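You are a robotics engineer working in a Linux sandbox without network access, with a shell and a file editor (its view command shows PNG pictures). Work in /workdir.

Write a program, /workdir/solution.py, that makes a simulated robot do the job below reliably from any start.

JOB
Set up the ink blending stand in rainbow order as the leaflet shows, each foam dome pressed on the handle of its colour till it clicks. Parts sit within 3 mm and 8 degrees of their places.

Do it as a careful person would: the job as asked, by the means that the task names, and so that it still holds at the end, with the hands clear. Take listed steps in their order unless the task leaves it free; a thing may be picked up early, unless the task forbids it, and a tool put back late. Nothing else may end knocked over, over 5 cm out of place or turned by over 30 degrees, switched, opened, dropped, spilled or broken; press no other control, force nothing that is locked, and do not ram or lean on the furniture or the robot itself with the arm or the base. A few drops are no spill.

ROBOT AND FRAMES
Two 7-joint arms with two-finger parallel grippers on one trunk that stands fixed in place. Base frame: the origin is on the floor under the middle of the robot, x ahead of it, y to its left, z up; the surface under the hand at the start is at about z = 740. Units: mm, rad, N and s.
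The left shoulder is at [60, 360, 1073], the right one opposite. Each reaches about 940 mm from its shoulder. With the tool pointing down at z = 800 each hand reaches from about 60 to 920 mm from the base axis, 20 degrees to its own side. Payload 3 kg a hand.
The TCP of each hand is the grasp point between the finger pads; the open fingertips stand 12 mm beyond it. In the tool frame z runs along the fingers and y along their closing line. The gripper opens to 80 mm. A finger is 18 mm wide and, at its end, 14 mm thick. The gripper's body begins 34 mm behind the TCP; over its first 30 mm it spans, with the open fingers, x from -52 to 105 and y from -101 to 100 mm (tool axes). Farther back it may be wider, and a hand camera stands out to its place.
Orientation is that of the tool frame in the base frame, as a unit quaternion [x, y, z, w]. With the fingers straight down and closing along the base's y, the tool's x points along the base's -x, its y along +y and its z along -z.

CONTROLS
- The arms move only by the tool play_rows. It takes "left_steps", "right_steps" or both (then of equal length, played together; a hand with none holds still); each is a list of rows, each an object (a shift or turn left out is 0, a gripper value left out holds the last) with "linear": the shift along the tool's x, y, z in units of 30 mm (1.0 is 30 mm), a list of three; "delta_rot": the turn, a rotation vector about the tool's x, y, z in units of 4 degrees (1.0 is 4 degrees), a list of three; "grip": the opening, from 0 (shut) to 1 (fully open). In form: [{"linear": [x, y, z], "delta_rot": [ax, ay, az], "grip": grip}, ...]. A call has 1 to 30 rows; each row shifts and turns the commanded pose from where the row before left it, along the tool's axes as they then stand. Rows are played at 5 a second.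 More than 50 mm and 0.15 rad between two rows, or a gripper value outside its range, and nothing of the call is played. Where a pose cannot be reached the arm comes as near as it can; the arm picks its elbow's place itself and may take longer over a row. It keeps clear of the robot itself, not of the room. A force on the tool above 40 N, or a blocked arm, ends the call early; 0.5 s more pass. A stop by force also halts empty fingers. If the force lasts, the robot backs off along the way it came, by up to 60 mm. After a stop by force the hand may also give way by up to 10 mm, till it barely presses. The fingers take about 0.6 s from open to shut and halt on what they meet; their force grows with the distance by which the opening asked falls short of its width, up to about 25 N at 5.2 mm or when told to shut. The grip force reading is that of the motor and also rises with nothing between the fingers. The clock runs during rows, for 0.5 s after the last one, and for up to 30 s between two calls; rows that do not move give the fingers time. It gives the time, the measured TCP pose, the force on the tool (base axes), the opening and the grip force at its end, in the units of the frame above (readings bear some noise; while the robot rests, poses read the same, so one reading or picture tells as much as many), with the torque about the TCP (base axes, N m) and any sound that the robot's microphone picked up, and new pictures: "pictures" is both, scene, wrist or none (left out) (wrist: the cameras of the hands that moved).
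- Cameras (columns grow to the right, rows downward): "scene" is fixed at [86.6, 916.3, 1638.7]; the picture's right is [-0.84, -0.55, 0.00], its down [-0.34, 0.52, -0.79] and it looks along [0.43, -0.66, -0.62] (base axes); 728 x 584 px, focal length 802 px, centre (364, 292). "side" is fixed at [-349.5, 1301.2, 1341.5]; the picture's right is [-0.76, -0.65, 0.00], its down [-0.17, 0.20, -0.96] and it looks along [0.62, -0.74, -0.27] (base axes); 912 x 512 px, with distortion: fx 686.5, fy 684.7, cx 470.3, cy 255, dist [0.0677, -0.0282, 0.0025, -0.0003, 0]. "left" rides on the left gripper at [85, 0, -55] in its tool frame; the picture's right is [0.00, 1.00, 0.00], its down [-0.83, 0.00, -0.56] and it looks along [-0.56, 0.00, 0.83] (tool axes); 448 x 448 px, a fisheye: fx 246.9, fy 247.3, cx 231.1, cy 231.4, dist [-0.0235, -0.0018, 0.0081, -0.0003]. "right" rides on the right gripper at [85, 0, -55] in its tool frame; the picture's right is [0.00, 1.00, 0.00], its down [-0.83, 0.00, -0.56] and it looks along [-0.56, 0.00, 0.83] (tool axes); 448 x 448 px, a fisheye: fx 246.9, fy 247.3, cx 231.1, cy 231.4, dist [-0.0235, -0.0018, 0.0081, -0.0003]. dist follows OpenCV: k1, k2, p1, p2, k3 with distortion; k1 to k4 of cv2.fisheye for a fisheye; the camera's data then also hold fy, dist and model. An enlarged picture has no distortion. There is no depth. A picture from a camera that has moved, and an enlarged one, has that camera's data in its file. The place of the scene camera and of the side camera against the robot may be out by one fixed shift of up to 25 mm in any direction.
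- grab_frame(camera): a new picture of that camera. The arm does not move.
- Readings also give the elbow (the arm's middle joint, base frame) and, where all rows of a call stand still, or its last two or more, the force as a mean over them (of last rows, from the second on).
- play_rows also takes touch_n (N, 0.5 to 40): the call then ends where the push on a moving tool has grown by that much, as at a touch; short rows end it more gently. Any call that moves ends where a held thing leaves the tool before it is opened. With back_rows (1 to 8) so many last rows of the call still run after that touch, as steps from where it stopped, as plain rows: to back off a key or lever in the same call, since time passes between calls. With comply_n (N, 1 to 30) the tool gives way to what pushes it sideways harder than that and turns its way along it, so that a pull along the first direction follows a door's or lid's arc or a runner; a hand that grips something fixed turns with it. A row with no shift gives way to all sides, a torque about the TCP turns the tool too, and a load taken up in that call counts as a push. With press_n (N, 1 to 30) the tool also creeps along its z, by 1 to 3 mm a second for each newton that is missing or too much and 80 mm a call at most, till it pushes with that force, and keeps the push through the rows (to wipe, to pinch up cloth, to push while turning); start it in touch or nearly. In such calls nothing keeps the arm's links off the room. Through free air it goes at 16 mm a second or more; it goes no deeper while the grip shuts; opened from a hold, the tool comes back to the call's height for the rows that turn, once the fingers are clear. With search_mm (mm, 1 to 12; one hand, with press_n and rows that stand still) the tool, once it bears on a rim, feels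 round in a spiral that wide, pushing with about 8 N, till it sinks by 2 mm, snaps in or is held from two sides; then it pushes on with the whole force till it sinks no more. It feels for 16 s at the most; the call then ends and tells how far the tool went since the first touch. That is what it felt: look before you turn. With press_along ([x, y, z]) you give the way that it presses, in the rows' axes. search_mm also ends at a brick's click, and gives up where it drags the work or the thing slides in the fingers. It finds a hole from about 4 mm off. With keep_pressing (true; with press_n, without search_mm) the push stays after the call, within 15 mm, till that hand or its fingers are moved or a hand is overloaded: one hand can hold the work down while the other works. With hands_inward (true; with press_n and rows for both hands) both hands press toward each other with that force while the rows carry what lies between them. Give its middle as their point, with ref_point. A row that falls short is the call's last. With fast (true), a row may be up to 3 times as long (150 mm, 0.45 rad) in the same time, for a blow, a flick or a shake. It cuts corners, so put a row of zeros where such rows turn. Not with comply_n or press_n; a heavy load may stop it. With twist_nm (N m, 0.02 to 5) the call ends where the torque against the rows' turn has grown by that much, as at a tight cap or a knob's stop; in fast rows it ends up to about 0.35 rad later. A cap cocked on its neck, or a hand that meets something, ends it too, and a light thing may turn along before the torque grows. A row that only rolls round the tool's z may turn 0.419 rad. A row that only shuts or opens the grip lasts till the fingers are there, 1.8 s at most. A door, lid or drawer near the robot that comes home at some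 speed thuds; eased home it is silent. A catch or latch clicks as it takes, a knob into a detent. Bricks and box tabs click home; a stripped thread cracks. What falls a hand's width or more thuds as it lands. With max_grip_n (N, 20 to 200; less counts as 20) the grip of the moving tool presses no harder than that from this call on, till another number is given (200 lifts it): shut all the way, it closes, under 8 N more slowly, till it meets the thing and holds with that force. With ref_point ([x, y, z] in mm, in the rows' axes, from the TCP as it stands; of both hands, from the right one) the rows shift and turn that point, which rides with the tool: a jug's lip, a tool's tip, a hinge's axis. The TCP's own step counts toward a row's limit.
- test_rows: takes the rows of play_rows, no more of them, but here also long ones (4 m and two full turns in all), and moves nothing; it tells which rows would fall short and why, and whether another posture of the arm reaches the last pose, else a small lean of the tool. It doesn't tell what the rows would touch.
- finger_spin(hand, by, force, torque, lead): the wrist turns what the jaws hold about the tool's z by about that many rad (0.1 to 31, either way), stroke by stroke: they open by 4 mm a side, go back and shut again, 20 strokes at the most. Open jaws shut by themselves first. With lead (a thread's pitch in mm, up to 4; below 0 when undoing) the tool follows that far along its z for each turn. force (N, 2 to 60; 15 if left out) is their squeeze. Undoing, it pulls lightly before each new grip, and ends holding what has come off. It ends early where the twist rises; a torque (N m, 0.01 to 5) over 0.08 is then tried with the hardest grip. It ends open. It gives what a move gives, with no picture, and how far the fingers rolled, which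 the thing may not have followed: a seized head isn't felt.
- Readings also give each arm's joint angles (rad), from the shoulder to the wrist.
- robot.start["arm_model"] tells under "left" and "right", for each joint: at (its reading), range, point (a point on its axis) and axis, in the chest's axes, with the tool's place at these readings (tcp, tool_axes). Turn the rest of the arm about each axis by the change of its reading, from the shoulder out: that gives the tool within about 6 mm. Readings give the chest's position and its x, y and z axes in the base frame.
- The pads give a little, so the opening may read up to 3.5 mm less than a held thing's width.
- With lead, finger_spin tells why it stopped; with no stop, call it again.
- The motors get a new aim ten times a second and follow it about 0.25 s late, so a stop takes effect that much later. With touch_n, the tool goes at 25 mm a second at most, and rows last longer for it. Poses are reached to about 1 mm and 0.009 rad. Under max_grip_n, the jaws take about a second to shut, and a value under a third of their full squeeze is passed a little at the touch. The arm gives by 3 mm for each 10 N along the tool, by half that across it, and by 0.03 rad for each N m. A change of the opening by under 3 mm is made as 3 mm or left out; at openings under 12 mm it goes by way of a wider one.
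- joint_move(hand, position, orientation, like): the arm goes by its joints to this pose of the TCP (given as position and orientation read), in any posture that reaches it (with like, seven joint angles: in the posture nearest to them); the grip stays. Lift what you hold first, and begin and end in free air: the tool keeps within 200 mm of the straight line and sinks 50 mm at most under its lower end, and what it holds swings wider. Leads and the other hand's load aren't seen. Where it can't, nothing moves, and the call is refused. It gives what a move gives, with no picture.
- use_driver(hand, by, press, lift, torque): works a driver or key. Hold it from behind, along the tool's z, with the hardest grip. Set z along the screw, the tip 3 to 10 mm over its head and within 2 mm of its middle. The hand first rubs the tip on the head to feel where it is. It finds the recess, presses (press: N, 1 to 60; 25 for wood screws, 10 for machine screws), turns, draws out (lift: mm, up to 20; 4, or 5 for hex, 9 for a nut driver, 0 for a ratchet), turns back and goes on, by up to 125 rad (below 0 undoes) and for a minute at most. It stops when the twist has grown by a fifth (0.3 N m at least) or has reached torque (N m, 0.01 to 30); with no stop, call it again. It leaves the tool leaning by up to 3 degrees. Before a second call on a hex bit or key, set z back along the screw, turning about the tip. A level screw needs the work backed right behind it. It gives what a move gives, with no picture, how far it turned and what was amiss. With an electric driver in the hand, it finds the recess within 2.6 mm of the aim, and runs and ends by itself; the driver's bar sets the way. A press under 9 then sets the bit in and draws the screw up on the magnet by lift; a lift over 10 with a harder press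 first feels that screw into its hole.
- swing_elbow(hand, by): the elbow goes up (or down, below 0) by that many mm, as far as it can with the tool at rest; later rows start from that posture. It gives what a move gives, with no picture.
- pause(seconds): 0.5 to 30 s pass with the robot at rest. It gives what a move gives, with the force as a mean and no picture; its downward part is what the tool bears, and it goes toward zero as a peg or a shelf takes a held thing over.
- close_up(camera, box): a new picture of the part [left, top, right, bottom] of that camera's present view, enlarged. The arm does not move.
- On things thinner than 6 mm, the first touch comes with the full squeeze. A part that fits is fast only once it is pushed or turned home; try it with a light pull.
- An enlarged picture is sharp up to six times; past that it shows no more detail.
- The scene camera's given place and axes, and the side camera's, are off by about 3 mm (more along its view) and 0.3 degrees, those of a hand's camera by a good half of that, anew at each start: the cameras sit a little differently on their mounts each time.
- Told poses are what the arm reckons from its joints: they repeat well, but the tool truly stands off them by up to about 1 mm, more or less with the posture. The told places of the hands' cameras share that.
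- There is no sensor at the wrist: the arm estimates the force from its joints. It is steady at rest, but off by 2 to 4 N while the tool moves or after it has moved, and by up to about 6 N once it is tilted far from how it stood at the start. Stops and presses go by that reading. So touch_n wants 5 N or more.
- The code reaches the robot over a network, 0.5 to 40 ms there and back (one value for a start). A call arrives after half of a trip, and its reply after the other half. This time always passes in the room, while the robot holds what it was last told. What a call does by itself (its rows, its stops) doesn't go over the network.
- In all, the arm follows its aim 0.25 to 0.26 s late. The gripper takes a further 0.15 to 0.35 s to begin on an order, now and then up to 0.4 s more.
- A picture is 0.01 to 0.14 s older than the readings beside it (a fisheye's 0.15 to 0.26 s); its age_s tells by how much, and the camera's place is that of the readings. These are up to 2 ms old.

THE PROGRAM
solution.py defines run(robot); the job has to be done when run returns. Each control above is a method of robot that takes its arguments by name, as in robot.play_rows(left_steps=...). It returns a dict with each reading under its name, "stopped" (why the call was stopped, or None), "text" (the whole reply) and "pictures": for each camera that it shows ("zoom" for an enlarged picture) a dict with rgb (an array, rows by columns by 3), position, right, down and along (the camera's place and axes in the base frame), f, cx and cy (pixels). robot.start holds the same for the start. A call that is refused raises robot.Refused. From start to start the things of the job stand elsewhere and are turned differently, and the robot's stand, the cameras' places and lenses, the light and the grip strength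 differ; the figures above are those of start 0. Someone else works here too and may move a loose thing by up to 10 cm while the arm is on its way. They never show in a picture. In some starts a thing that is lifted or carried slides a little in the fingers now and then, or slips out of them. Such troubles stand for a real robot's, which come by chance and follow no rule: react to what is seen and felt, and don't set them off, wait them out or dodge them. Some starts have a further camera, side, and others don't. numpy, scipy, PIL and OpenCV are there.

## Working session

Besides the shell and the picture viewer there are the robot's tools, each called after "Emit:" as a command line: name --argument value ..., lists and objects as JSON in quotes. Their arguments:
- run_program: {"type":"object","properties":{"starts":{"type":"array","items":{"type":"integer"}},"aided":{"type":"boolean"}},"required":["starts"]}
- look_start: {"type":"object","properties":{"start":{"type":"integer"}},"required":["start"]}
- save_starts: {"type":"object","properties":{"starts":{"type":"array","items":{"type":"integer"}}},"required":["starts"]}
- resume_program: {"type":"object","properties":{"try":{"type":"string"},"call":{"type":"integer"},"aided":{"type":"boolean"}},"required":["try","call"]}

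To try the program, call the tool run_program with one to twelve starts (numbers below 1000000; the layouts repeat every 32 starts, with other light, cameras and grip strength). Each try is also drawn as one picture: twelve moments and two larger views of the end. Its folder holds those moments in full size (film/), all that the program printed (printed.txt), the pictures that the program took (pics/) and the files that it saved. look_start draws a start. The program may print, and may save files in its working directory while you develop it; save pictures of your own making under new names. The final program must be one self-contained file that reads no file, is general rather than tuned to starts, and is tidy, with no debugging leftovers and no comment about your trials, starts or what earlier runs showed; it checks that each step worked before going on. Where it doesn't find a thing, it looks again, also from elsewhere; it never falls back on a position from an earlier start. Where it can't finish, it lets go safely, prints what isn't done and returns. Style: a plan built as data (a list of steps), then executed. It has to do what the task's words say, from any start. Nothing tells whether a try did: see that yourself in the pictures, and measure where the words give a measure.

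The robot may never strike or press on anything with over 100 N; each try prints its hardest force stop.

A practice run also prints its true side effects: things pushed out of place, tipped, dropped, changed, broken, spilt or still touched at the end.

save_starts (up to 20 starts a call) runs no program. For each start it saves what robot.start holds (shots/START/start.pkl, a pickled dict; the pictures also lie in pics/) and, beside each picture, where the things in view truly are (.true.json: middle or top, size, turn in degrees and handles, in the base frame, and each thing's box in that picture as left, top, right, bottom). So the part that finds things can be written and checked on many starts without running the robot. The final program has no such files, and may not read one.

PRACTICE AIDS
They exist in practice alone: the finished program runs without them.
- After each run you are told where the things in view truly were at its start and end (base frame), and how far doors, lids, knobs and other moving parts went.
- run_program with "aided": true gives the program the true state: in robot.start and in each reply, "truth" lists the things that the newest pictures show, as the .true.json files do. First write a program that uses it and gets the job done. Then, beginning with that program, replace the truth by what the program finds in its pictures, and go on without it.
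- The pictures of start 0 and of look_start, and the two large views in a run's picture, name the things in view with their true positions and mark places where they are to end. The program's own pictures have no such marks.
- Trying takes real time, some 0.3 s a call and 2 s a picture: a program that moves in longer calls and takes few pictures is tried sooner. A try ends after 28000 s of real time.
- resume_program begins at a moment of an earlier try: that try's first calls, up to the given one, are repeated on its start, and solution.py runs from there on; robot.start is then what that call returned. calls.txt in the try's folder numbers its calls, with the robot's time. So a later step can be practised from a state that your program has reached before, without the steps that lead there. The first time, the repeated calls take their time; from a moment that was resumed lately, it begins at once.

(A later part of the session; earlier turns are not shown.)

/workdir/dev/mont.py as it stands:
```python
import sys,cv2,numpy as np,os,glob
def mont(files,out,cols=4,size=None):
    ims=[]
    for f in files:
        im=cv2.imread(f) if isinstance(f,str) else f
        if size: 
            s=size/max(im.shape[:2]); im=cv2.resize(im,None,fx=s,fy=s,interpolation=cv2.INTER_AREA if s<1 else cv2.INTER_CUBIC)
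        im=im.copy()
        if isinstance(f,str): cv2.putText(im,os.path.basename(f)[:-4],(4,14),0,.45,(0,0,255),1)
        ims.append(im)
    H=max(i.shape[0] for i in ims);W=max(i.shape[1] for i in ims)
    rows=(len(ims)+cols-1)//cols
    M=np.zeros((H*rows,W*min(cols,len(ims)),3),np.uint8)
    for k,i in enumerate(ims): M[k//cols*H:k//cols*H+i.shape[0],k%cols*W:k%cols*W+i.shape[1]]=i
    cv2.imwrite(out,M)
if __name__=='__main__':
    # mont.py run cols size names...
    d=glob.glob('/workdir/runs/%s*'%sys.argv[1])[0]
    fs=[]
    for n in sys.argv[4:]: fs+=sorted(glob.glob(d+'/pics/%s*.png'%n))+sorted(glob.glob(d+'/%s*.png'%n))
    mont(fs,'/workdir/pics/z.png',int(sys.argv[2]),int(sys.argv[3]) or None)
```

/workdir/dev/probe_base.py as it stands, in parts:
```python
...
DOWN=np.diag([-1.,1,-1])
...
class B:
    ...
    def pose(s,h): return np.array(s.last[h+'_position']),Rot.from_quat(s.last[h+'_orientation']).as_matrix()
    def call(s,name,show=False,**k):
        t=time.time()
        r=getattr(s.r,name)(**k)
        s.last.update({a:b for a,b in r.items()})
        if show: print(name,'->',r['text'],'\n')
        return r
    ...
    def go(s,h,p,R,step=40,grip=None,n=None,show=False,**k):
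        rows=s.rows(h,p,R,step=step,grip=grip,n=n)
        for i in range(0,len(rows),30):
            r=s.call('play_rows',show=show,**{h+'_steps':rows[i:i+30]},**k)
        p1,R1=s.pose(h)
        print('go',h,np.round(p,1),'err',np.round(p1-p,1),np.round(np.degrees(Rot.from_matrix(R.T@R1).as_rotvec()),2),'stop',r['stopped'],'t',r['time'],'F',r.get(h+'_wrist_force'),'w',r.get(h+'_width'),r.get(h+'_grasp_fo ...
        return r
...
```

```bash
cd /workdir; cut -c1-330 runs/007*/printed.txt; ls runs/007*/pics | grep png | tr '\n' ' '
```

```text
go left [ 450  450 1050] err [ 0.1  0.2 -0.5] [ 0.11 -0.11  0.  ] stop None t 1.8 F [1.1, -1.1, -2.8] w 80.0 0.1 q [-0.052, -0.433, -0.168, 2.569, -0.08, 1.0, -0.162]
    {'stopped': None, 'time': 1.8}
go right [ 541. -213.  830.] err [-0.3  0.  -0.7] [-0.04  0.11 -0.18] stop None t 3.7 F [-1.6, 2.1, 1.3] w 51.8 0.0 q [0.293, 0.314, 0.003, 2.386, -0.005, 0.443, -0.489]
    {'stopped': None, 'time': 3.7}
go right [ 541. -213.  790.] err [0.5 0.4 1.1] [0.   0.   0.08] stop None t 4.4 F [-1.2, 1.0, 0.3] w 51.8 0.1 q [0.291, 0.417, 0.005, 2.365, -0.007, 0.358, -0.482]
    {'stopped': None, 'time': 4.4}
go right [ 541. -213.  761.] err [-0.3  0.1 -1.2] [0.   0.   0.08] stop None t 5.4 F [-1.6, 0.2, 1.3] w 51.8 0.1 q [0.29, 0.501, 0.005, 2.346, -0.01, 0.295, -0.48]
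    {'stopped': None, 'time': 5.4}
grip 0 35.5 24.9 7.0 [-0.4, -0.3, 2.2]
still {} [541.0, -213.0, 760.8] [-0.3, -0.2, 2.1] [-0.37, -0.19, 2.1] 35.5 {'stopped': None, 'time': 7.9}
go right [ 541. -213.  830.] err [ 0.1 -0.4 -0.1] [0.   0.   0.08] stop None t 8.8 F [-0.7, 0.5, 0.0] w 35.5 25.1 q [0.283, 0.312, 0.012, 2.386, -0.01, 0.443, -0.48]
    {'stopped': None, 'time': 8.8}
go right [493.4 -61.  830. ] err [-0.4  0.5 -0.1] [ 0.    0.   -0.24] stop None t 10.7 F [0.2, 0.4, 0.1] w 35.5 24.6 q [0.668, 0.36, -0.058, 2.304, 0.045, 0.48, 0.579]
    {'stopped': None, 'time': 10.7}
go right [493.4 -61.  790. ] err [ 0.1 -0.4 -0.1] [0.  0.  0.1] stop None t 11.4 F [-1.5, 0.6, 1.5] w 35.5 24.8 q [0.658, 0.461, -0.049, 2.286, 0.058, 0.394, 0.578]
    {'stopped': None, 'time': 11.4}
go right [493.4 -61.  785. ] err [ 0.1 -0.7 -0.5] [0.   0.11 0.1 ] stop None t 12.2 F [-0.7, 0.1, 0.8] w 35.5 24.3 q [0.656, 0.475, -0.047, 2.281, 0.058, 0.387, 0.576]
    {'stopped': None, 'time': 12.2}
go right [493.4 -61.  785. ] err [-0.6  0.1  0.4] [0.  0.  0.1] stop None t 12.9 F [-0.8, 0.5, 0.7] w 35.5 25.0 q [0.66, 0.471, -0.047, 2.283, 0.058, 0.389, 0.578]
    {'stopped': None, 'time': 12.9}
go right [493.4 -61.  785. ] err [0.8 0.5 0.1] [0.   0.   0.22] stop None t 13.8 F [-0.4, 0.1, 1.1] w 35.5 24.9 q [0.658, 0.475, -0.047, 2.279, 0.058, 0.389, 0.576]
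    {'stopped': None, 'time': 13.8}
go right [493.4 -61.  765. ] err [ 0.8 -0.6 12.4] [-0.35 -0.34 -0.47] stop stopped in row 5 (right hand): the force on the tool changed by as much as was asked; the commanded pose now lies on the row's line, as far along as the tool got t 15.3 F [-1.0, 0.2, 0.8] w 35.5 25.1 q [0.653, 0.494, -0.042, 2.281, 0.058, 0.361, 0.567]
    {'stopped': "stopped in row 5 (right hand): the force on the tool changed by as much as was asked; the commanded pose now lies on the row's line, as far along as the tool got", 'time': 15.3, 'stopped in row 5 (right hand)': "the force on the tool changed by as much as was asked; the commanded pose now lies on the row's line,
still {} [494.3, -61.5, 777.4] [-1.0, -0.1, 0.6] [-1.06, -0.08, 0.79] 35.5 {'stopped': None, 'time': 16.2}
still {'press_n': 10, 'search_mm': 4} [494.0, -61.7, 770.8] [-1.4, 0.0, 2.0] [-2.96, -1.21, 7.9] 35.5 {'stopped': 'stopped in row 5 (right hand): it sank and bears again, or is held from two sides; the commanded pose is now the measured one', 'time': 20.8, 'the right tool went since the first touch': [-0.3, -0.4, -6.8], 'stopped
still {'pictures': 'wrist'} [493.9, -61.7, 770.7] [-1.3, 0.0, 2.0] [-1.36, -0.03, 2.2] 35.5 {'stopped': None, 'time': 21.7}
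grip 0.55 44.2 0.0 22.8 [-0.6, 3.3, 1.9]
go right [493.4 -61.  850. ] err [ 0.4 -1.3 -0.6] [ 0.12  0.11 -0.24] stop None t 23.7 F [-1.2, -0.2, -0.2] w 44.5 0.0 q [0.665, 0.312, -0.061, 2.307, 0.035, 0.525, 0.585]
    {'stopped': None, 'time': 23.7}
go right [ 450 -450 1050] err [-1.4  0.4 -1.3] [-0.23  0.    0.34] stop None t 27.2 F [-0.6, -0.1, 0.4] w 44.5 0.0 q [0.237, -0.475, -0.445, 2.567, -0.229, 1.021, -0.035]
    {'stopped': None, 'time': 27.2}
go left [669.  54. 900.] err [-0.3 -0.7 -0.1] [-0.02  0.36  0.02] stop None t 30.1 F [1.9, 0.2, -0.2] w 51.8 0.2 q [0.344, 0.604, 0.145, 1.662, -0.106, 0.892, 0.005]
    {'stopped': None, 'time': 30.1}
go left [669.  54. 830.] err [0.3 0.2 0.4] [ 0.13 -0.39  0.02] stop None t 31.1 F [0.5, -1.2, -1.3] w 51.8 0.0 q [0.347, 0.716, 0.133, 1.67, -0.12, 0.756, 0.012]
    {'stopped': None, 'time': 31.1}
go left [669.  54. 802.] err [0.3 0.1 0.1] [ 0.    0.   -0.09] stop None t 32.0 F [1.4, -0.9, -1.1] w 51.8 0.1 q [0.356, 0.771, 0.124, 1.655, -0.129, 0.724, 0.019]
    {'stopped': None, 'time': 32.0}
grip 0 30.7 24.4 33.1 [1.5, -0.9, -1.7]
still {} [669.3, 54.1, 801.9] [1.7, -0.9, -1.9] [1.65, -0.93, -1.81] 30.7 {'stopped': None, 'time': 34.0}
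go left [669.  54. 860.] err [-0.1 -0.4  0.1] [-0.03 -0.11 -0.09] stop None t 35.1 F [2.9, -1.1, -2.2] w 30.7 25.2 q [0.347, 0.665, 0.136, 1.672, -0.115, 0.812, 0.012]
    {'stopped': None, 'time': 35.1}
go left [ 492.6 -129.   860. ] err [-0.4  0.8 -0.4] [-0.3   0.2  -0.09] stop None t 37.0 F [3.5, -1.6, -1.4] w 30.7 24.9 q [0.668, 0.593, 0.194, 1.805, -0.161, 0.764, 0.426]
    {'stopped': None, 'time': 37.0}
go left [ 492.6 -129.   840. ] err [-0.  -1.   0.7] [ 0.08 -0.14  0.38] stop None t 37.7 F [2.7, -1.5, -1.0] w 30.7 25.0 q [0.67, 0.63, 0.19, 1.803, -0.169, 0.721, 0.422]
    {'stopped': None, 'time': 37.7}
go left [ 492.6 -129.   835. ] err [ 0.2  1.  -0.6] [ 0.08 -0.14 -0.09] stop None t 38.5 F [3.5, -1.8, -0.9] w 30.7 24.9 q [0.672, 0.639, 0.187, 1.806, -0.171, 0.71, 0.429]
    {'stopped': None, 'time': 38.5}
go left [ 492.6 -129.   835. ] err [ 0.6 -1.  -0.3] [-0.16  0.28 -0.09] stop None t 39.2 F [3.4, -1.1, -0.4] w 30.7 25.6 q [0.675, 0.644, 0.187, 1.792, -0.171, 0.726, 0.431]
    {'stopped': None, 'time': 39.2}
go left [ 492.6 -129.   800. ] err [ 0.3 -1.  29.8] [-0.16  0.28 -0.09] stop stopped in row 4 (left hand): the force on the tool changed by as much as was asked; the commanded pose now lies on the row's line, as far along as the tool got t 40.4 F [3.1, 0.3, -0.2] w 31.0 25.3 q [0.677, 0.653, 0.185, 1.791, -0.173, 0.719, 0.433]
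    {'stopped': "stopped in row 4 (left hand): the force on the tool changed by as much as was asked; the commanded pose now lies on the row's line, as far along as the tool got", 'time': 40.4, 'stopped in row 4 (left hand)': "the force on the tool changed by as much as was asked; the commanded pose now lies on the row's line, a
still {} [493.0, -130.1, 829.7] [3.0, 0.1, -0.5] [2.99, 0.1, -0.52] 31.0 {'stopped': None, 'time': 41.3}
still {'press_n': 10, 'search_mm': 4} [489.6, -132.9, 811.2] [1.4, 0.4, -0.4] [1.2, -0.58, 5.47] 31.0 {'stopped': 'stopped in row 5 (left hand): it sank and bears again, or is held from two sides; the commanded pose is now the measured one', 'time': 55.1, 'the left tool went since the first touch': [-3.7, -2.5, -18.6], 'stopped 
still {'pictures': 'wrist'} [489.6, -132.9, 811.2] [1.6, 0.6, -1.7] [1.68, 0.36, -1.43] 31.0 {'stopped': None, 'time': 56.1}
grip 0.55 43.8 0.0 57.2 [1.1, 0.4, -1.5]
go left [ 492.6 -129.   900. ] err [-0.4  0.1  0.2] [-0.17 -0.19 -0.2 ] stop None t 58.3 F [1.2, -2.7, -2.9] w 43.8 0.0 q [0.66, 0.522, 0.208, 1.806, -0.145, 0.826, 0.419]
    {'stopped': None, 'time': 58.3}
go left [525  52 850] err [ 0.8  0.  -0.6] [0.11 0.34 0.  ] stop None t 59.9 F [0.5, -0.8, -0.3] w 43.8 0.0 q [0.506, 0.384, 0.075, 2.189, -0.042, 0.574, 0.611]
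    {'stopped': None, 'time': 59.9}
go left [525  52 790] err [-0.4 -0.5  0.7] [ 0.11 -0.34  0.23] stop None t 60.8 F [1.8, -2.8, -0.7] w 43.8 0.1 q [0.522, 0.517, 0.058, 2.175, -0.07, 0.447, 0.632]
    {'stopped': None, 'time': 60.8}
go left [525  52 755] err [ 0.7  0.5 -0.5] [-0.34  0.   -0.23] stop None t 61.9 F [0.8, -1.9, 0.3] w 43.8 0.0 q [0.532, 0.609, 0.045, 2.142, -0.077, 0.396, 0.644]
    {'stopped': None, 'time': 61.9}
grip 0 21.8 25.7 63.5 [0.8, -1.9, 0.3]
still {} [525.6, 52.6, 754.4] [1.0, -1.9, 0.3] [0.96, -1.81, 0.21] 21.8 {'stopped': None, 'time': 64.5}
go left [525  52 880] err [-0.4  0.3  1. ] [ 0.11  0.23 -0.11] stop None t 65.9 F [1.8, 0.0, -1.9] w 21.8 25.1 q [0.504, 0.314, 0.08, 2.194, -0.035, 0.637, 0.611]
    {'stopped': None, 'time': 65.9}
go left [ 492.6 -129.   880. ] err [-0.2 -0.1 -0.7] [ 0.05 -0.25  0.13] stop None t 67.5 F [1.4, -1.1, -1.9] w 21.8 25.4 q [0.654, 0.557, 0.209, 1.812, -0.159, 0.784, 0.422]
    {'stopped': None, 'time': 67.5}
go left [ 492.6 -129.   845. ] err [-0.5 -0.8  0.4] [-0.11  0.03  0.13] stop None t 68.2 F [1.4, 0.1, -1.9] w 25.0 26.0 q [0.665, 0.623, 0.199, 1.801, -0.173, 0.737, 0.431]
    {'stopped': None, 'time': 68.2}
go left [ 492.6 -129.   815. ] err [ 0.5 -0.5 15.9] [-0.08  0.14  0.02] stop stopped in row 11 (left hand): the force on the tool changed by as much as was asked; the commanded pose now lies on the row's line, as far along as the tool got t 70.8 F [0.8, -1.1, -0.2] w 30.1 24.8 q [0.668, 0.649, 0.194, 1.796, -0.18, 0.716, 0.435]
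    {'stopped': "stopped in row 11 (left hand): the force on the tool changed by as much as was asked; the commanded pose now lies on the row's line, as far along as the tool got", 'time': 70.8, 'stopped in row 11 (left hand)': "the force on the tool changed by as much as was asked; the commanded pose now lies on the row's line,
still {} [492.5, -128.5, 830.9] [1.0, -1.8, -1.3] [0.9, -1.63, -0.91] 30.1 {'stopped': None, 'time': 71.7}
still {'press_n': 25, 'search_mm': 4} [492.0, -129.3, 830.6] [1.8, -3.7, 4.8] [0.94, -0.6, 6.13] 30.4 {'stopped': None, 'time': 88.8, 'the left tool went since the first touch': [-1.2, 0.0, 0.0]}
still {'pictures': 'wrist'} [492.0, -129.4, 830.6] [1.7, -3.7, 5.0] [1.68, -3.71, 5.01] 30.4 {'stopped': None, 'time': 89.7}
grip 0.55 44.2 0.1 91.1 [1.0, -3.8, -1.8]
go left [ 492.6 -129.   870. ] err [-0.4  1.2 -4.8] [ 0.22 -0.06  0.74] stop None t 91.8 F [2.2, -1.7, -1.5] w 44.2 0.0 q [0.651, 0.581, 0.211, 1.812, -0.162, 0.764, 0.41]
    {'stopped': None, 'time': 91.8}
go left [ 500  300 1000] err [ 0.3 -1.3  3.7] [0.   0.11 0.23] stop None t 94.8 F [-0.4, -2.7, -1.5] w 44.2 0.1 q [0.206, -0.218, -0.068, 2.501, -0.019, 0.859, 0.148]
    {'stopped': None, 'time': 94.8}
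925 40 every row is in reach
925 50 every row is in reach
925 60 every row is in reach
930 40 every row is in reach
930 50 every row is in reach
930 60 every row is in reach
935 40 every row is in reach
935 50 every row is in reach
935 60 every row is in reach
938 40 every row is in reach
938 50 every row is in reach
938 60 every row is in reach
941 40 every row is in reach
941 50 every row is in reach
941 60 every row is in reach
944 40 left hand would fall short: row 20 (row 20: the arm is stretched; short by 5.0 mm and 0.0 rad; no clear posture reaches the last pose from here)
944 50 every row is in reach
944 60 left hand would fall short: row 20 (row 20: the arm is stretched; short by 4.0 mm and 0.0 rad; no clear posture reaches the last pose from here)
000_left.png 000_right.png 000_scene.png 000_side.png 002_right.png 003_zoom.png 004_right.png 005_zoom.png 010_right.png 011_zoom.png 014_right.png 015_zoom.png 023_right.png 025_zoom.png 027_right.png 028_zoom.png 032_left.png 033_zoom.png 038_left.png 039_zoom.png 041_left.png 042_zoom.png 050_left.png 051_zoom.png 053_left.png 054_scene.png 055_left.png 056_zoom.png 057_left.png 058_zoom.png 063_left.png 064_zoom.png 066_left.png 067_zoom.png 073_left.png 074_zoom.png 076_left.png 076_scene.png 077_zoom.png 
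```

```bash
cd /workdir; python3 dev/mont.py 007 5 400 003 005 011 014 015 025 028 033 039 041 042 051 056 058 064 067 074 076_l 077 076_s
```

```text
(no output)
```

View /workdir/pics/z.png

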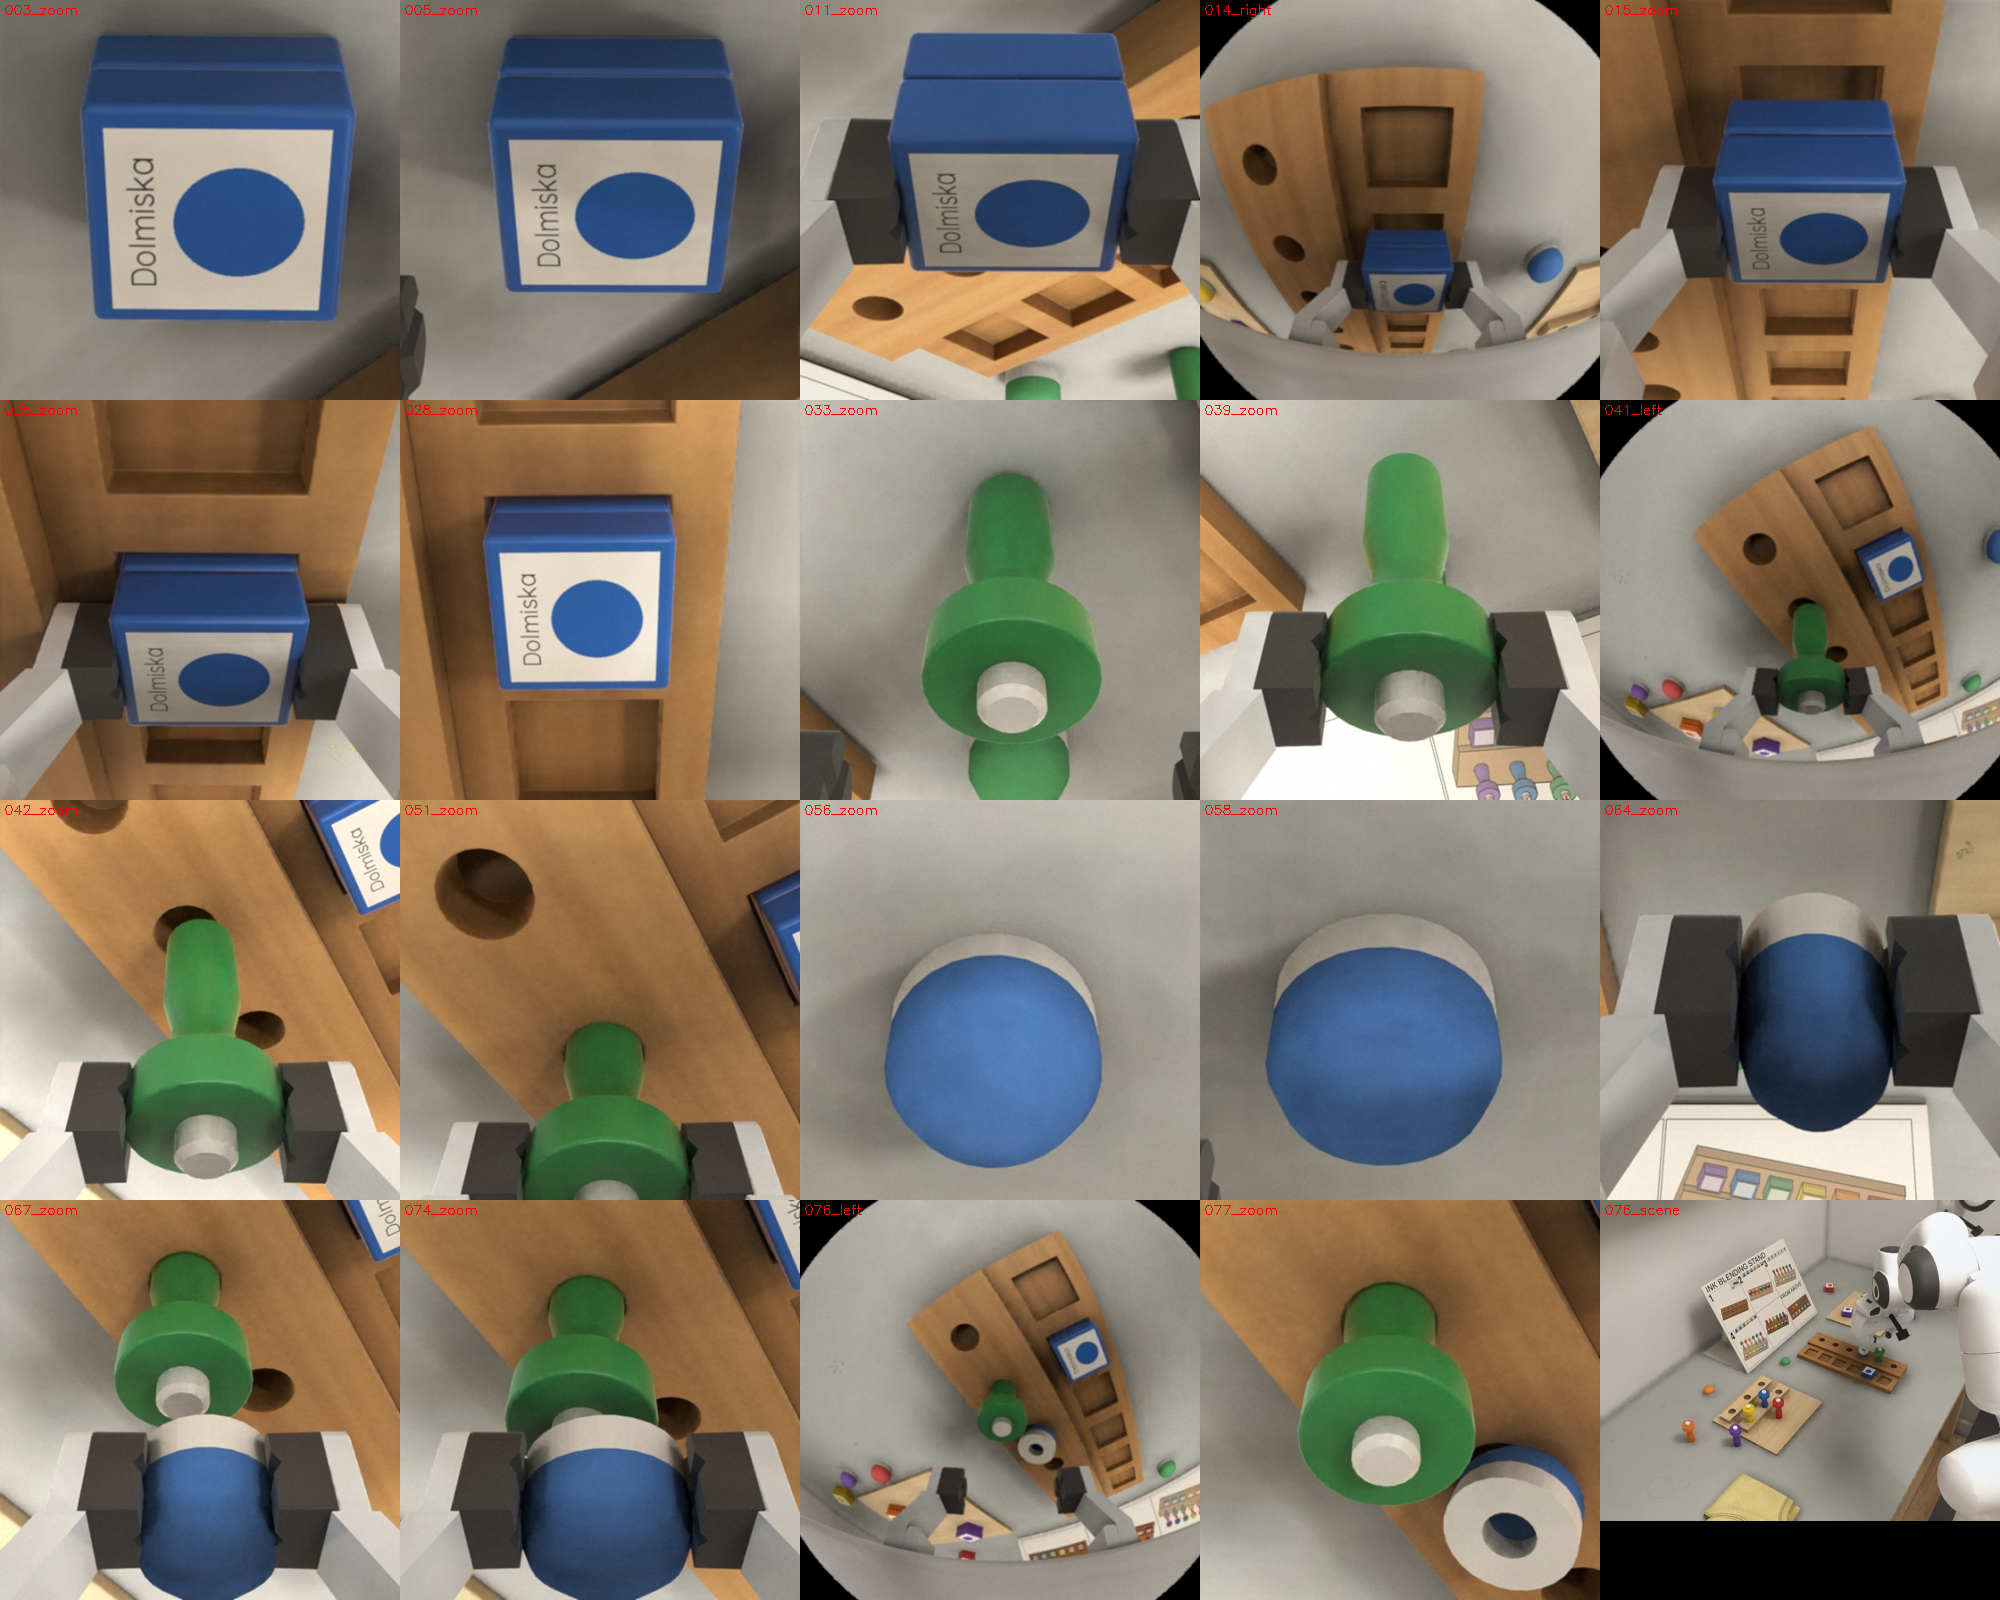

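```bash
cd /workdir; cat dev/probe_base.py > solution.py; cat >> solution.py <<'E'
def run(robot):
    b=B(robot); h='right'
    b.go('left',[450,450,1050],DOWN)
    C=b.pose(h)[0].copy()
    def step(d,n=1,still=0,tag='',**k):
        nonlocal C
        d=np.array(d,float)
        rows=[{'linear':(DOWN.T@d/n/30).tolist()}]*n+[{}]*still
        C=C+d
        r=b.call('play_rows',right_steps=rows,**k)
        print(tag,d,n,still,'err',np.round(np.array(r['right_position'])-C,1),r['right_orientation'],r['right_joint angles'],r['time'],r['right_wrist_force'])
    step([100,-50,-150],5)
    for i in range(4): step([0,0,0])
    step([0,0,0],still=10)
    for i in range(8): step([0.25,0,0],still=2)
    for i in range(8): step([0,0.25,0],still=2)
    for i in range(8): step([0,0,-0.25],still=2)
    for i in range(4): step([-0.25,0,0],still=2)
    for i in range(8): step([0,0,-3],still=2)
    for i in range(3):
        step([0,0,40],2); step([0,0,0]); step([0,0,-40],2,still=2); step([0,0,0])
    for i in range(3):
        step([0,0,20],2,still=2); step([0,0,-20],10,still=2,touch_n=6,tag='touch')
    for i in range(3):
        step([100,0,0],3,still=2); step([0,100,0],3,still=2);step([-100,-100,0],4,still=2)
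    r=robot.pause(seconds=2); print(np.array(r['right_position'])-C)
E
```

```text
(no output)
```

Emit:
run_program --starts '[0,3]'

```text
start 0: the program ran to its end; ended at 89 s after 71 calls; force stops 0; side effects: none; picture: runs/008_start0/film.png
truly, at the start (base frame, mm): blending stand middle [571.0, -97.0, 754.0], turned 179.0 degrees; blending ink middle [870.0, -477.0, 752.0], turned -58.0 degrees; blending handle middle [625.0, 225.0, 783.0], turned -137.0 degrees; blending ink middle [615.0, -428.0, 761.0], turned -30.0 degrees; blending handle middle [777.0, 415.0, 774.0], turned 91.0 degrees; blending ink middle [536.0, -543.0, 752.0], turned -32.0 degrees; blending handle middle [677.0, 288.0, 783.0], turned -90.0 degrees; blending ink middle [696.0, -473.0, 761.0], turned 165.0 degrees; blending handle middle [669.0, 54.0, 774.0], turned -89.0 degrees; blending ink middle [541.0, -213.0, 752.0], turned -135.0 degrees; blending handle middle [677.0, 220.0, 783.0], turned -90.0 degrees; blending ink middle [714.0, -342.0, 761.0], turned 18.0 degrees; blending handle middle [664.0, 360.0, 774.0], turned -112.0 degrees; foam dome middle [525.0, -364.0, 751.0], turned 83.0 degrees; foam dome middle [863.0, 249.0, 751.0], turned 28.0 degrees; foam dome middle [600.0, -332.0, 760.0], turned -90.0 degrees
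truly, at the end (base frame, mm): blending stand middle [571.0, -97.0, 754.0], turned 179.0 degrees; blending ink middle [870.0, -477.0, 752.0], turned -58.0 degrees; blending handle middle [625.0, 225.0, 783.0], turned -137.0 degrees; blending ink middle [615.0, -428.0, 761.0], turned -30.0 degrees; blending handle middle [777.0, 415.0, 774.0], turned 91.0 degrees; blending ink middle [536.0, -543.0, 752.0], turned -32.0 degrees; blending handle middle [677.0, 288.0, 783.0], turned -90.0 degrees; blending ink middle [696.0, -473.0, 761.0], turned 165.0 degrees; blending handle middle [669.0, 54.0, 774.0], turned -89.0 degrees; blending ink middle [541.0, -213.0, 752.0], turned -135.0 degrees; blending handle middle [677.0, 220.0, 783.0], turned -90.0 degrees; blending ink middle [714.0, -342.0, 761.0], turned 18.0 degrees; blending handle middle [664.0, 360.0, 774.0], turned -112.0 degrees; foam dome middle [525.0, -364.0, 751.0], turned 83.0 degrees; foam dome middle [863.0, 249.0, 751.0], turned 28.0 degrees; foam dome middle [600.0, -332.0, 760.0], turned -90.0 degrees
.8 -0.4  0.7] [0.0, 1.0, 0.0, 0.0] [0.41, 0.351, 0.017, 2.143, -0.009, 0.649, 0.433] 57.8 [-1.1, 0.2, -0.8]
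 [  0.   0. -40.] 2 2 err [-0.7 -0.5  0.4] [-0.001, 1.0, 0.0, 0.0] [0.41, 0.435, 0.016, 2.142, -0.012, 0.565, 0.435] 59.1 [0.4, 0.2, 0.7]
 [0. 0. 0.] 1 0 err [-0.7 -0.5  0.5] [-0.001, 1.0, 0.0, 0.0] [0.41, 0.435, 0.016, 2.142, -0.012, 0.567, 0.435] 59.8 [0.4, 0.2, 0.7]
 [ 0.  0. 20.] 2 2 err [-0.6 -0.4  0.3] [0.0, 1.0, 0.0, 0.0] [0.41, 0.393, 0.017, 2.143, -0.012, 0.606, 0.435] 61.1 [-1.7, 0.9, -0.6]
touch [  0.   0. -20.] 10 2 err [-0.6 -0.2  0.1] [0.0, 1.0, 0.0, -0.001] [0.41, 0.436, 0.017, 2.14, -0.014, 0.567, 0.436] 64.1 [0.0, 1.7, 1.2]
 [ 0.  0. 20.] 2 2 err [-0.9 -0.5  0.5] [0.0, 1.0, 0.0, -0.001] [0.408, 0.391, 0.017, 2.145, -0.012, 0.607, 0.435] 65.4 [-0.5, 1.1, 0.0]
touch [  0.   0. -20.] 10 2 err [-0.8 -0.7  0.7] [0.0, 1.0, 0.0, -0.001] [0.408, 0.435, 0.017, 2.142, -0.014, 0.567, 0.436] 68.3 [-0.8, 0.0, -0.7]
 [ 0.  0. 20.] 2 2 err [-0.9 -0.4  0.6] [0.0, 1.0, 0.0, -0.001] [0.408, 0.391, 0.019, 2.145, -0.012, 0.607, 0.435] 69.6 [0.2, -0.1, 1.0]
touch [  0.   0. -20.] 10 2 err [-0.7 -0.2  1. ] [0.0, 1.0, 0.0, -0.001] [0.408, 0.435, 0.019, 2.14, -0.014, 0.567, 0.436] 72.5 [-1.1, -0.1, 0.0]
 [100.   0.   0.] 3 2 err [-0.8 -1.   0.2] [-0.001, 1.0, 0.0, -0.001] [0.356, 0.651, 0.009, 1.758, -0.009, 0.735, 0.368] 74.0 [-0.3, 0.9, 1.7]
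 [  0. 100.   0.] 3 2 err [-0.8 -0.5  0.7] [0.0, 1.0, 0.0, -0.001] [0.476, 0.766, 0.024, 1.546, -0.024, 0.831, 0.51] 75.5 [-0.6, 0.1, 0.2]
 [-100. -100.    0.] 4 2 err [-0.9 -1.1  0.2] [0.0, 1.0, 0.0, 0.0] [0.407, 0.435, 0.019, 2.143, -0.016, 0.565, 0.436] 77.3 [0.3, 2.4, 0.6]
 [100.   0.   0.] 3 2 err [-1.1 -1.   0.1] [-0.001, 1.0, 0.0, -0.001] [0.354, 0.649, 0.01, 1.759, -0.01, 0.735, 0.368] 78.8 [-1.5, 0.7, 0.9]
 [  0. 100.   0.] 3 2 err [-0.7 -1.   0.5] [0.0, 1.0, 0.0, -0.001] [0.475, 0.766, 0.026, 1.548, -0.024, 0.829, 0.51] 80.3 [-0.3, 1.3, 1.5]
 [-100. -100.    0.] 4 2 err [-1.1 -0.7  0.8] [0.0, 1.0, 0.0, 0.0] [0.405, 0.435, 0.021, 2.143, -0.016, 0.565, 0.438] 82.0 [-0.6, 0.7, 2.2]
 [100.   0.   0.] 3 2 err [-1.  -0.6  0.3] [0.0, 1.0, 0.0, -0.001] [0.354, 0.651, 0.012, 1.758, -0.01, 0.735, 0.37] 83.5 [-1.0, 0.3, 0.1]
 [  0. 100.   0.] 3 2 err [-1.3 -0.7  0.3] [0.0, 1.0, 0.0, -0.001] [0.475, 0.766, 0.026, 1.548, -0.026, 0.829, 0.511] 85.0 [-0.4, 0.5, -0.1]
 [-100. -100.    0.] 4 2 err [-0.6 -1.   0.4] [0.0, 1.0, 0.0, 0.0] [0.403, 0.435, 0.021, 2.142, -0.017, 0.565, 0.436] 86.7 [-0.1, -0.2, 0.9]
[-0.5 -0.9  0.3]

start 3: the program ran to its end; ended at 90 s after 71 calls; force stops 0; side effects: none; picture: runs/008_start3/film.png
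truly, at the start (base frame, mm): blending stand middle [625.0, -90.0, 754.0], turned -90.0 degrees; blending ink middle [740.0, -483.0, 761.0], turned -83.0 degrees; blending handle middle [677.0, 152.0, 783.0], turned -90.0 degrees; blending ink middle [650.0, -458.0, 761.0], turned 101.0 degrees; blending handle middle [511.0, 26.0, 774.0], turned 18.0 degrees; blending ink middle [867.0, -338.0, 752.0], turned 40.0 degrees; blending handle middle [677.0, 288.0, 783.0], turned -90.0 degrees; blending ink middle [673.0, -328.0, 761.0], turned -97.0 degrees; blending handle middle [959.0, 272.0, 774.0], turned 139.0 degrees; blending ink middle [509.0, -202.0, 752.0], turned -11.0 degrees; blending handle middle [620.0, 159.0, 783.0], turned -62.0 degrees; blending ink middle [609.0, -388.0, 761.0], turned 35.0 degrees; blending handle middle [481.0, 322.0, 774.0], turned 49.0 degrees; foam dome middle [526.0, -384.0, 751.0], turned 150.0 degrees; foam dome middle [756.0, 26.0, 751.0], turned 16.0 degrees; foam dome middle [548.0, -294.0, 758.0], turned 131.0 degrees
truly, at the end (base frame, mm): blending stand middle [625.0, -90.0, 754.0], turned -90.0 degrees; blending ink middle [740.0, -483.0, 761.0], turned -83.0 degrees; blending handle middle [677.0, 152.0, 783.0], turned -90.0 degrees; blending ink middle [650.0, -458.0, 761.0], turned 101.0 degrees; blending handle middle [511.0, 26.0, 774.0], turned 18.0 degrees; blending ink middle [867.0, -338.0, 752.0], turned 40.0 degrees; blending handle middle [677.0, 288.0, 783.0], turned -90.0 degrees; blending ink middle [673.0, -328.0, 761.0], turned -97.0 degrees; blending handle middle [959.0, 272.0, 774.0], turned 139.0 degrees; blending ink middle [509.0, -202.0, 752.0], turned -11.0 degrees; blending handle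 middle [620.0, 159.0, 783.0], turned -62.0 degrees; blending ink middle [609.0, -388.0, 761.0], turned 35.0 degrees; blending handle middle [481.0, 322.0, 774.0], turned 49.0 degrees; foam dome middle [526.0, -384.0, 751.0], turned 150.0 degrees; foam dome middle [756.0, 26.0, 751.0], turned 16.0 degrees; foam dome middle [548.0, -294.0, 758.0], turned 131.0 degrees
9, 2.122, -0.014, 0.606, 0.45] 58.0 [1.8, -0.5, -0.8]
 [  0.   0. -40.] 2 2 err [-0.3 -0.6  0.4] [-0.001, 1.0, 0.0, 0.001] [0.422, 0.501, 0.017, 2.112, -0.017, 0.527, 0.452] 59.3 [0.4, 0.6, -1.7]
 [0. 0. 0.] 1 0 err [-0.4 -0.6  0.5] [-0.001, 1.0, 0.0, 0.001] [0.422, 0.501, 0.017, 2.112, -0.017, 0.529, 0.452] 60.0 [0.2, 0.4, -1.7]
 [ 0.  0. 20.] 2 2 err [-0.4 -0.6  0.7] [-0.001, 1.0, 0.0, 0.001] [0.421, 0.456, 0.019, 2.119, -0.016, 0.565, 0.45] 61.3 [0.7, 0.2, -0.7]
touch [  0.   0. -20.] 10 2 err [-0.5 -0.4  1. ] [-0.001, 1.0, 0.0, 0.001] [0.422, 0.499, 0.019, 2.112, -0.017, 0.529, 0.452] 64.2 [0.8, -1.5, -0.4]
 [ 0.  0. 20.] 2 2 err [-0.8 -0.6  0.9] [-0.001, 1.0, 0.0, 0.001] [0.421, 0.454, 0.021, 2.121, -0.016, 0.565, 0.452] 65.6 [0.8, 0.4, -1.7]
touch [  0.   0. -20.] 10 2 err [-0.2 -0.5  0.8] [-0.001, 1.0, 0.0, 0.001] [0.421, 0.501, 0.019, 2.112, -0.017, 0.529, 0.452] 68.5 [0.9, -0.7, -1.4]
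 [ 0.  0. 20.] 2 2 err [-0.6 -0.3  0.8] [-0.001, 1.0, 0.0, 0.001] [0.421, 0.456, 0.021, 2.119, -0.017, 0.565, 0.452] 69.8 [1.6, 0.1, -1.4]
touch [  0.   0. -20.] 10 2 err [-0.5 -0.3  0.8] [-0.001, 1.0, 0.0, 0.001] [0.421, 0.499, 0.019, 2.112, -0.019, 0.529, 0.454] 72.7 [1.0, -0.6, -0.8]
 [100.   0.   0.] 3 2 err [-0.5 -0.3  1. ] [-0.001, 1.0, 0.0, 0.0] [0.367, 0.709, 0.012, 1.724, -0.012, 0.707, 0.384] 74.3 [0.6, -1.2, -1.5]
 [  0. 100.   0.] 3 2 err [-0.4 -0.4  1.2] [-0.001, 1.0, 0.0, 0.001] [0.489, 0.827, 0.024, 1.503, -0.026, 0.81, 0.522] 75.8 [0.9, -0.3, -2.0]
 [-100. -100.    0.] 4 2 err [-0.4 -0.4  0.7] [-0.001, 1.0, 0.0, 0.001] [0.421, 0.501, 0.021, 2.112, -0.019, 0.527, 0.454] 77.5 [1.3, -2.1, -2.8]
 [100.   0.   0.] 3 2 err [-0.8 -1.   0.4] [-0.001, 1.0, 0.0, 0.0] [0.365, 0.707, 0.014, 1.728, -0.014, 0.705, 0.384] 79.0 [-0.9, 0.8, -0.8]
 [  0. 100.   0.] 3 2 err [-0.9 -0.6  0.6] [-0.001, 1.0, 0.0, 0.001] [0.487, 0.827, 0.026, 1.506, -0.026, 0.808, 0.522] 80.6 [-0.8, 0.0, -2.3]
 [-100. -100.    0.] 4 2 err [-1.1 -0.5  0.6] [-0.001, 1.0, 0.0, 0.001] [0.419, 0.499, 0.023, 2.114, -0.021, 0.527, 0.456] 82.3 [0.3, -0.6, -0.6]
 [100.   0.   0.] 3 2 err [-0.8 -0.7  0.4] [-0.001, 1.0, 0.0, 0.0] [0.363, 0.709, 0.016, 1.726, -0.016, 0.707, 0.386] 83.8 [1.1, 0.1, -2.7]
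 [  0. 100.   0.] 3 2 err [-1.6 -0.8  0.8] [-0.001, 1.0, 0.0, 0.001] [0.487, 0.826, 0.026, 1.508, -0.028, 0.808, 0.524] 85.3 [1.2, -0.9, -3.3]
 [-100. -100.    0.] 4 2 err [-0.5 -0.9  1.1] [-0.001, 1.0, 0.0, 0.001] [0.417, 0.499, 0.023, 2.114, -0.021, 0.529, 0.454] 87.0 [1.9, -0.7, -0.5]
[-0.5 -0.8  1.1]
```

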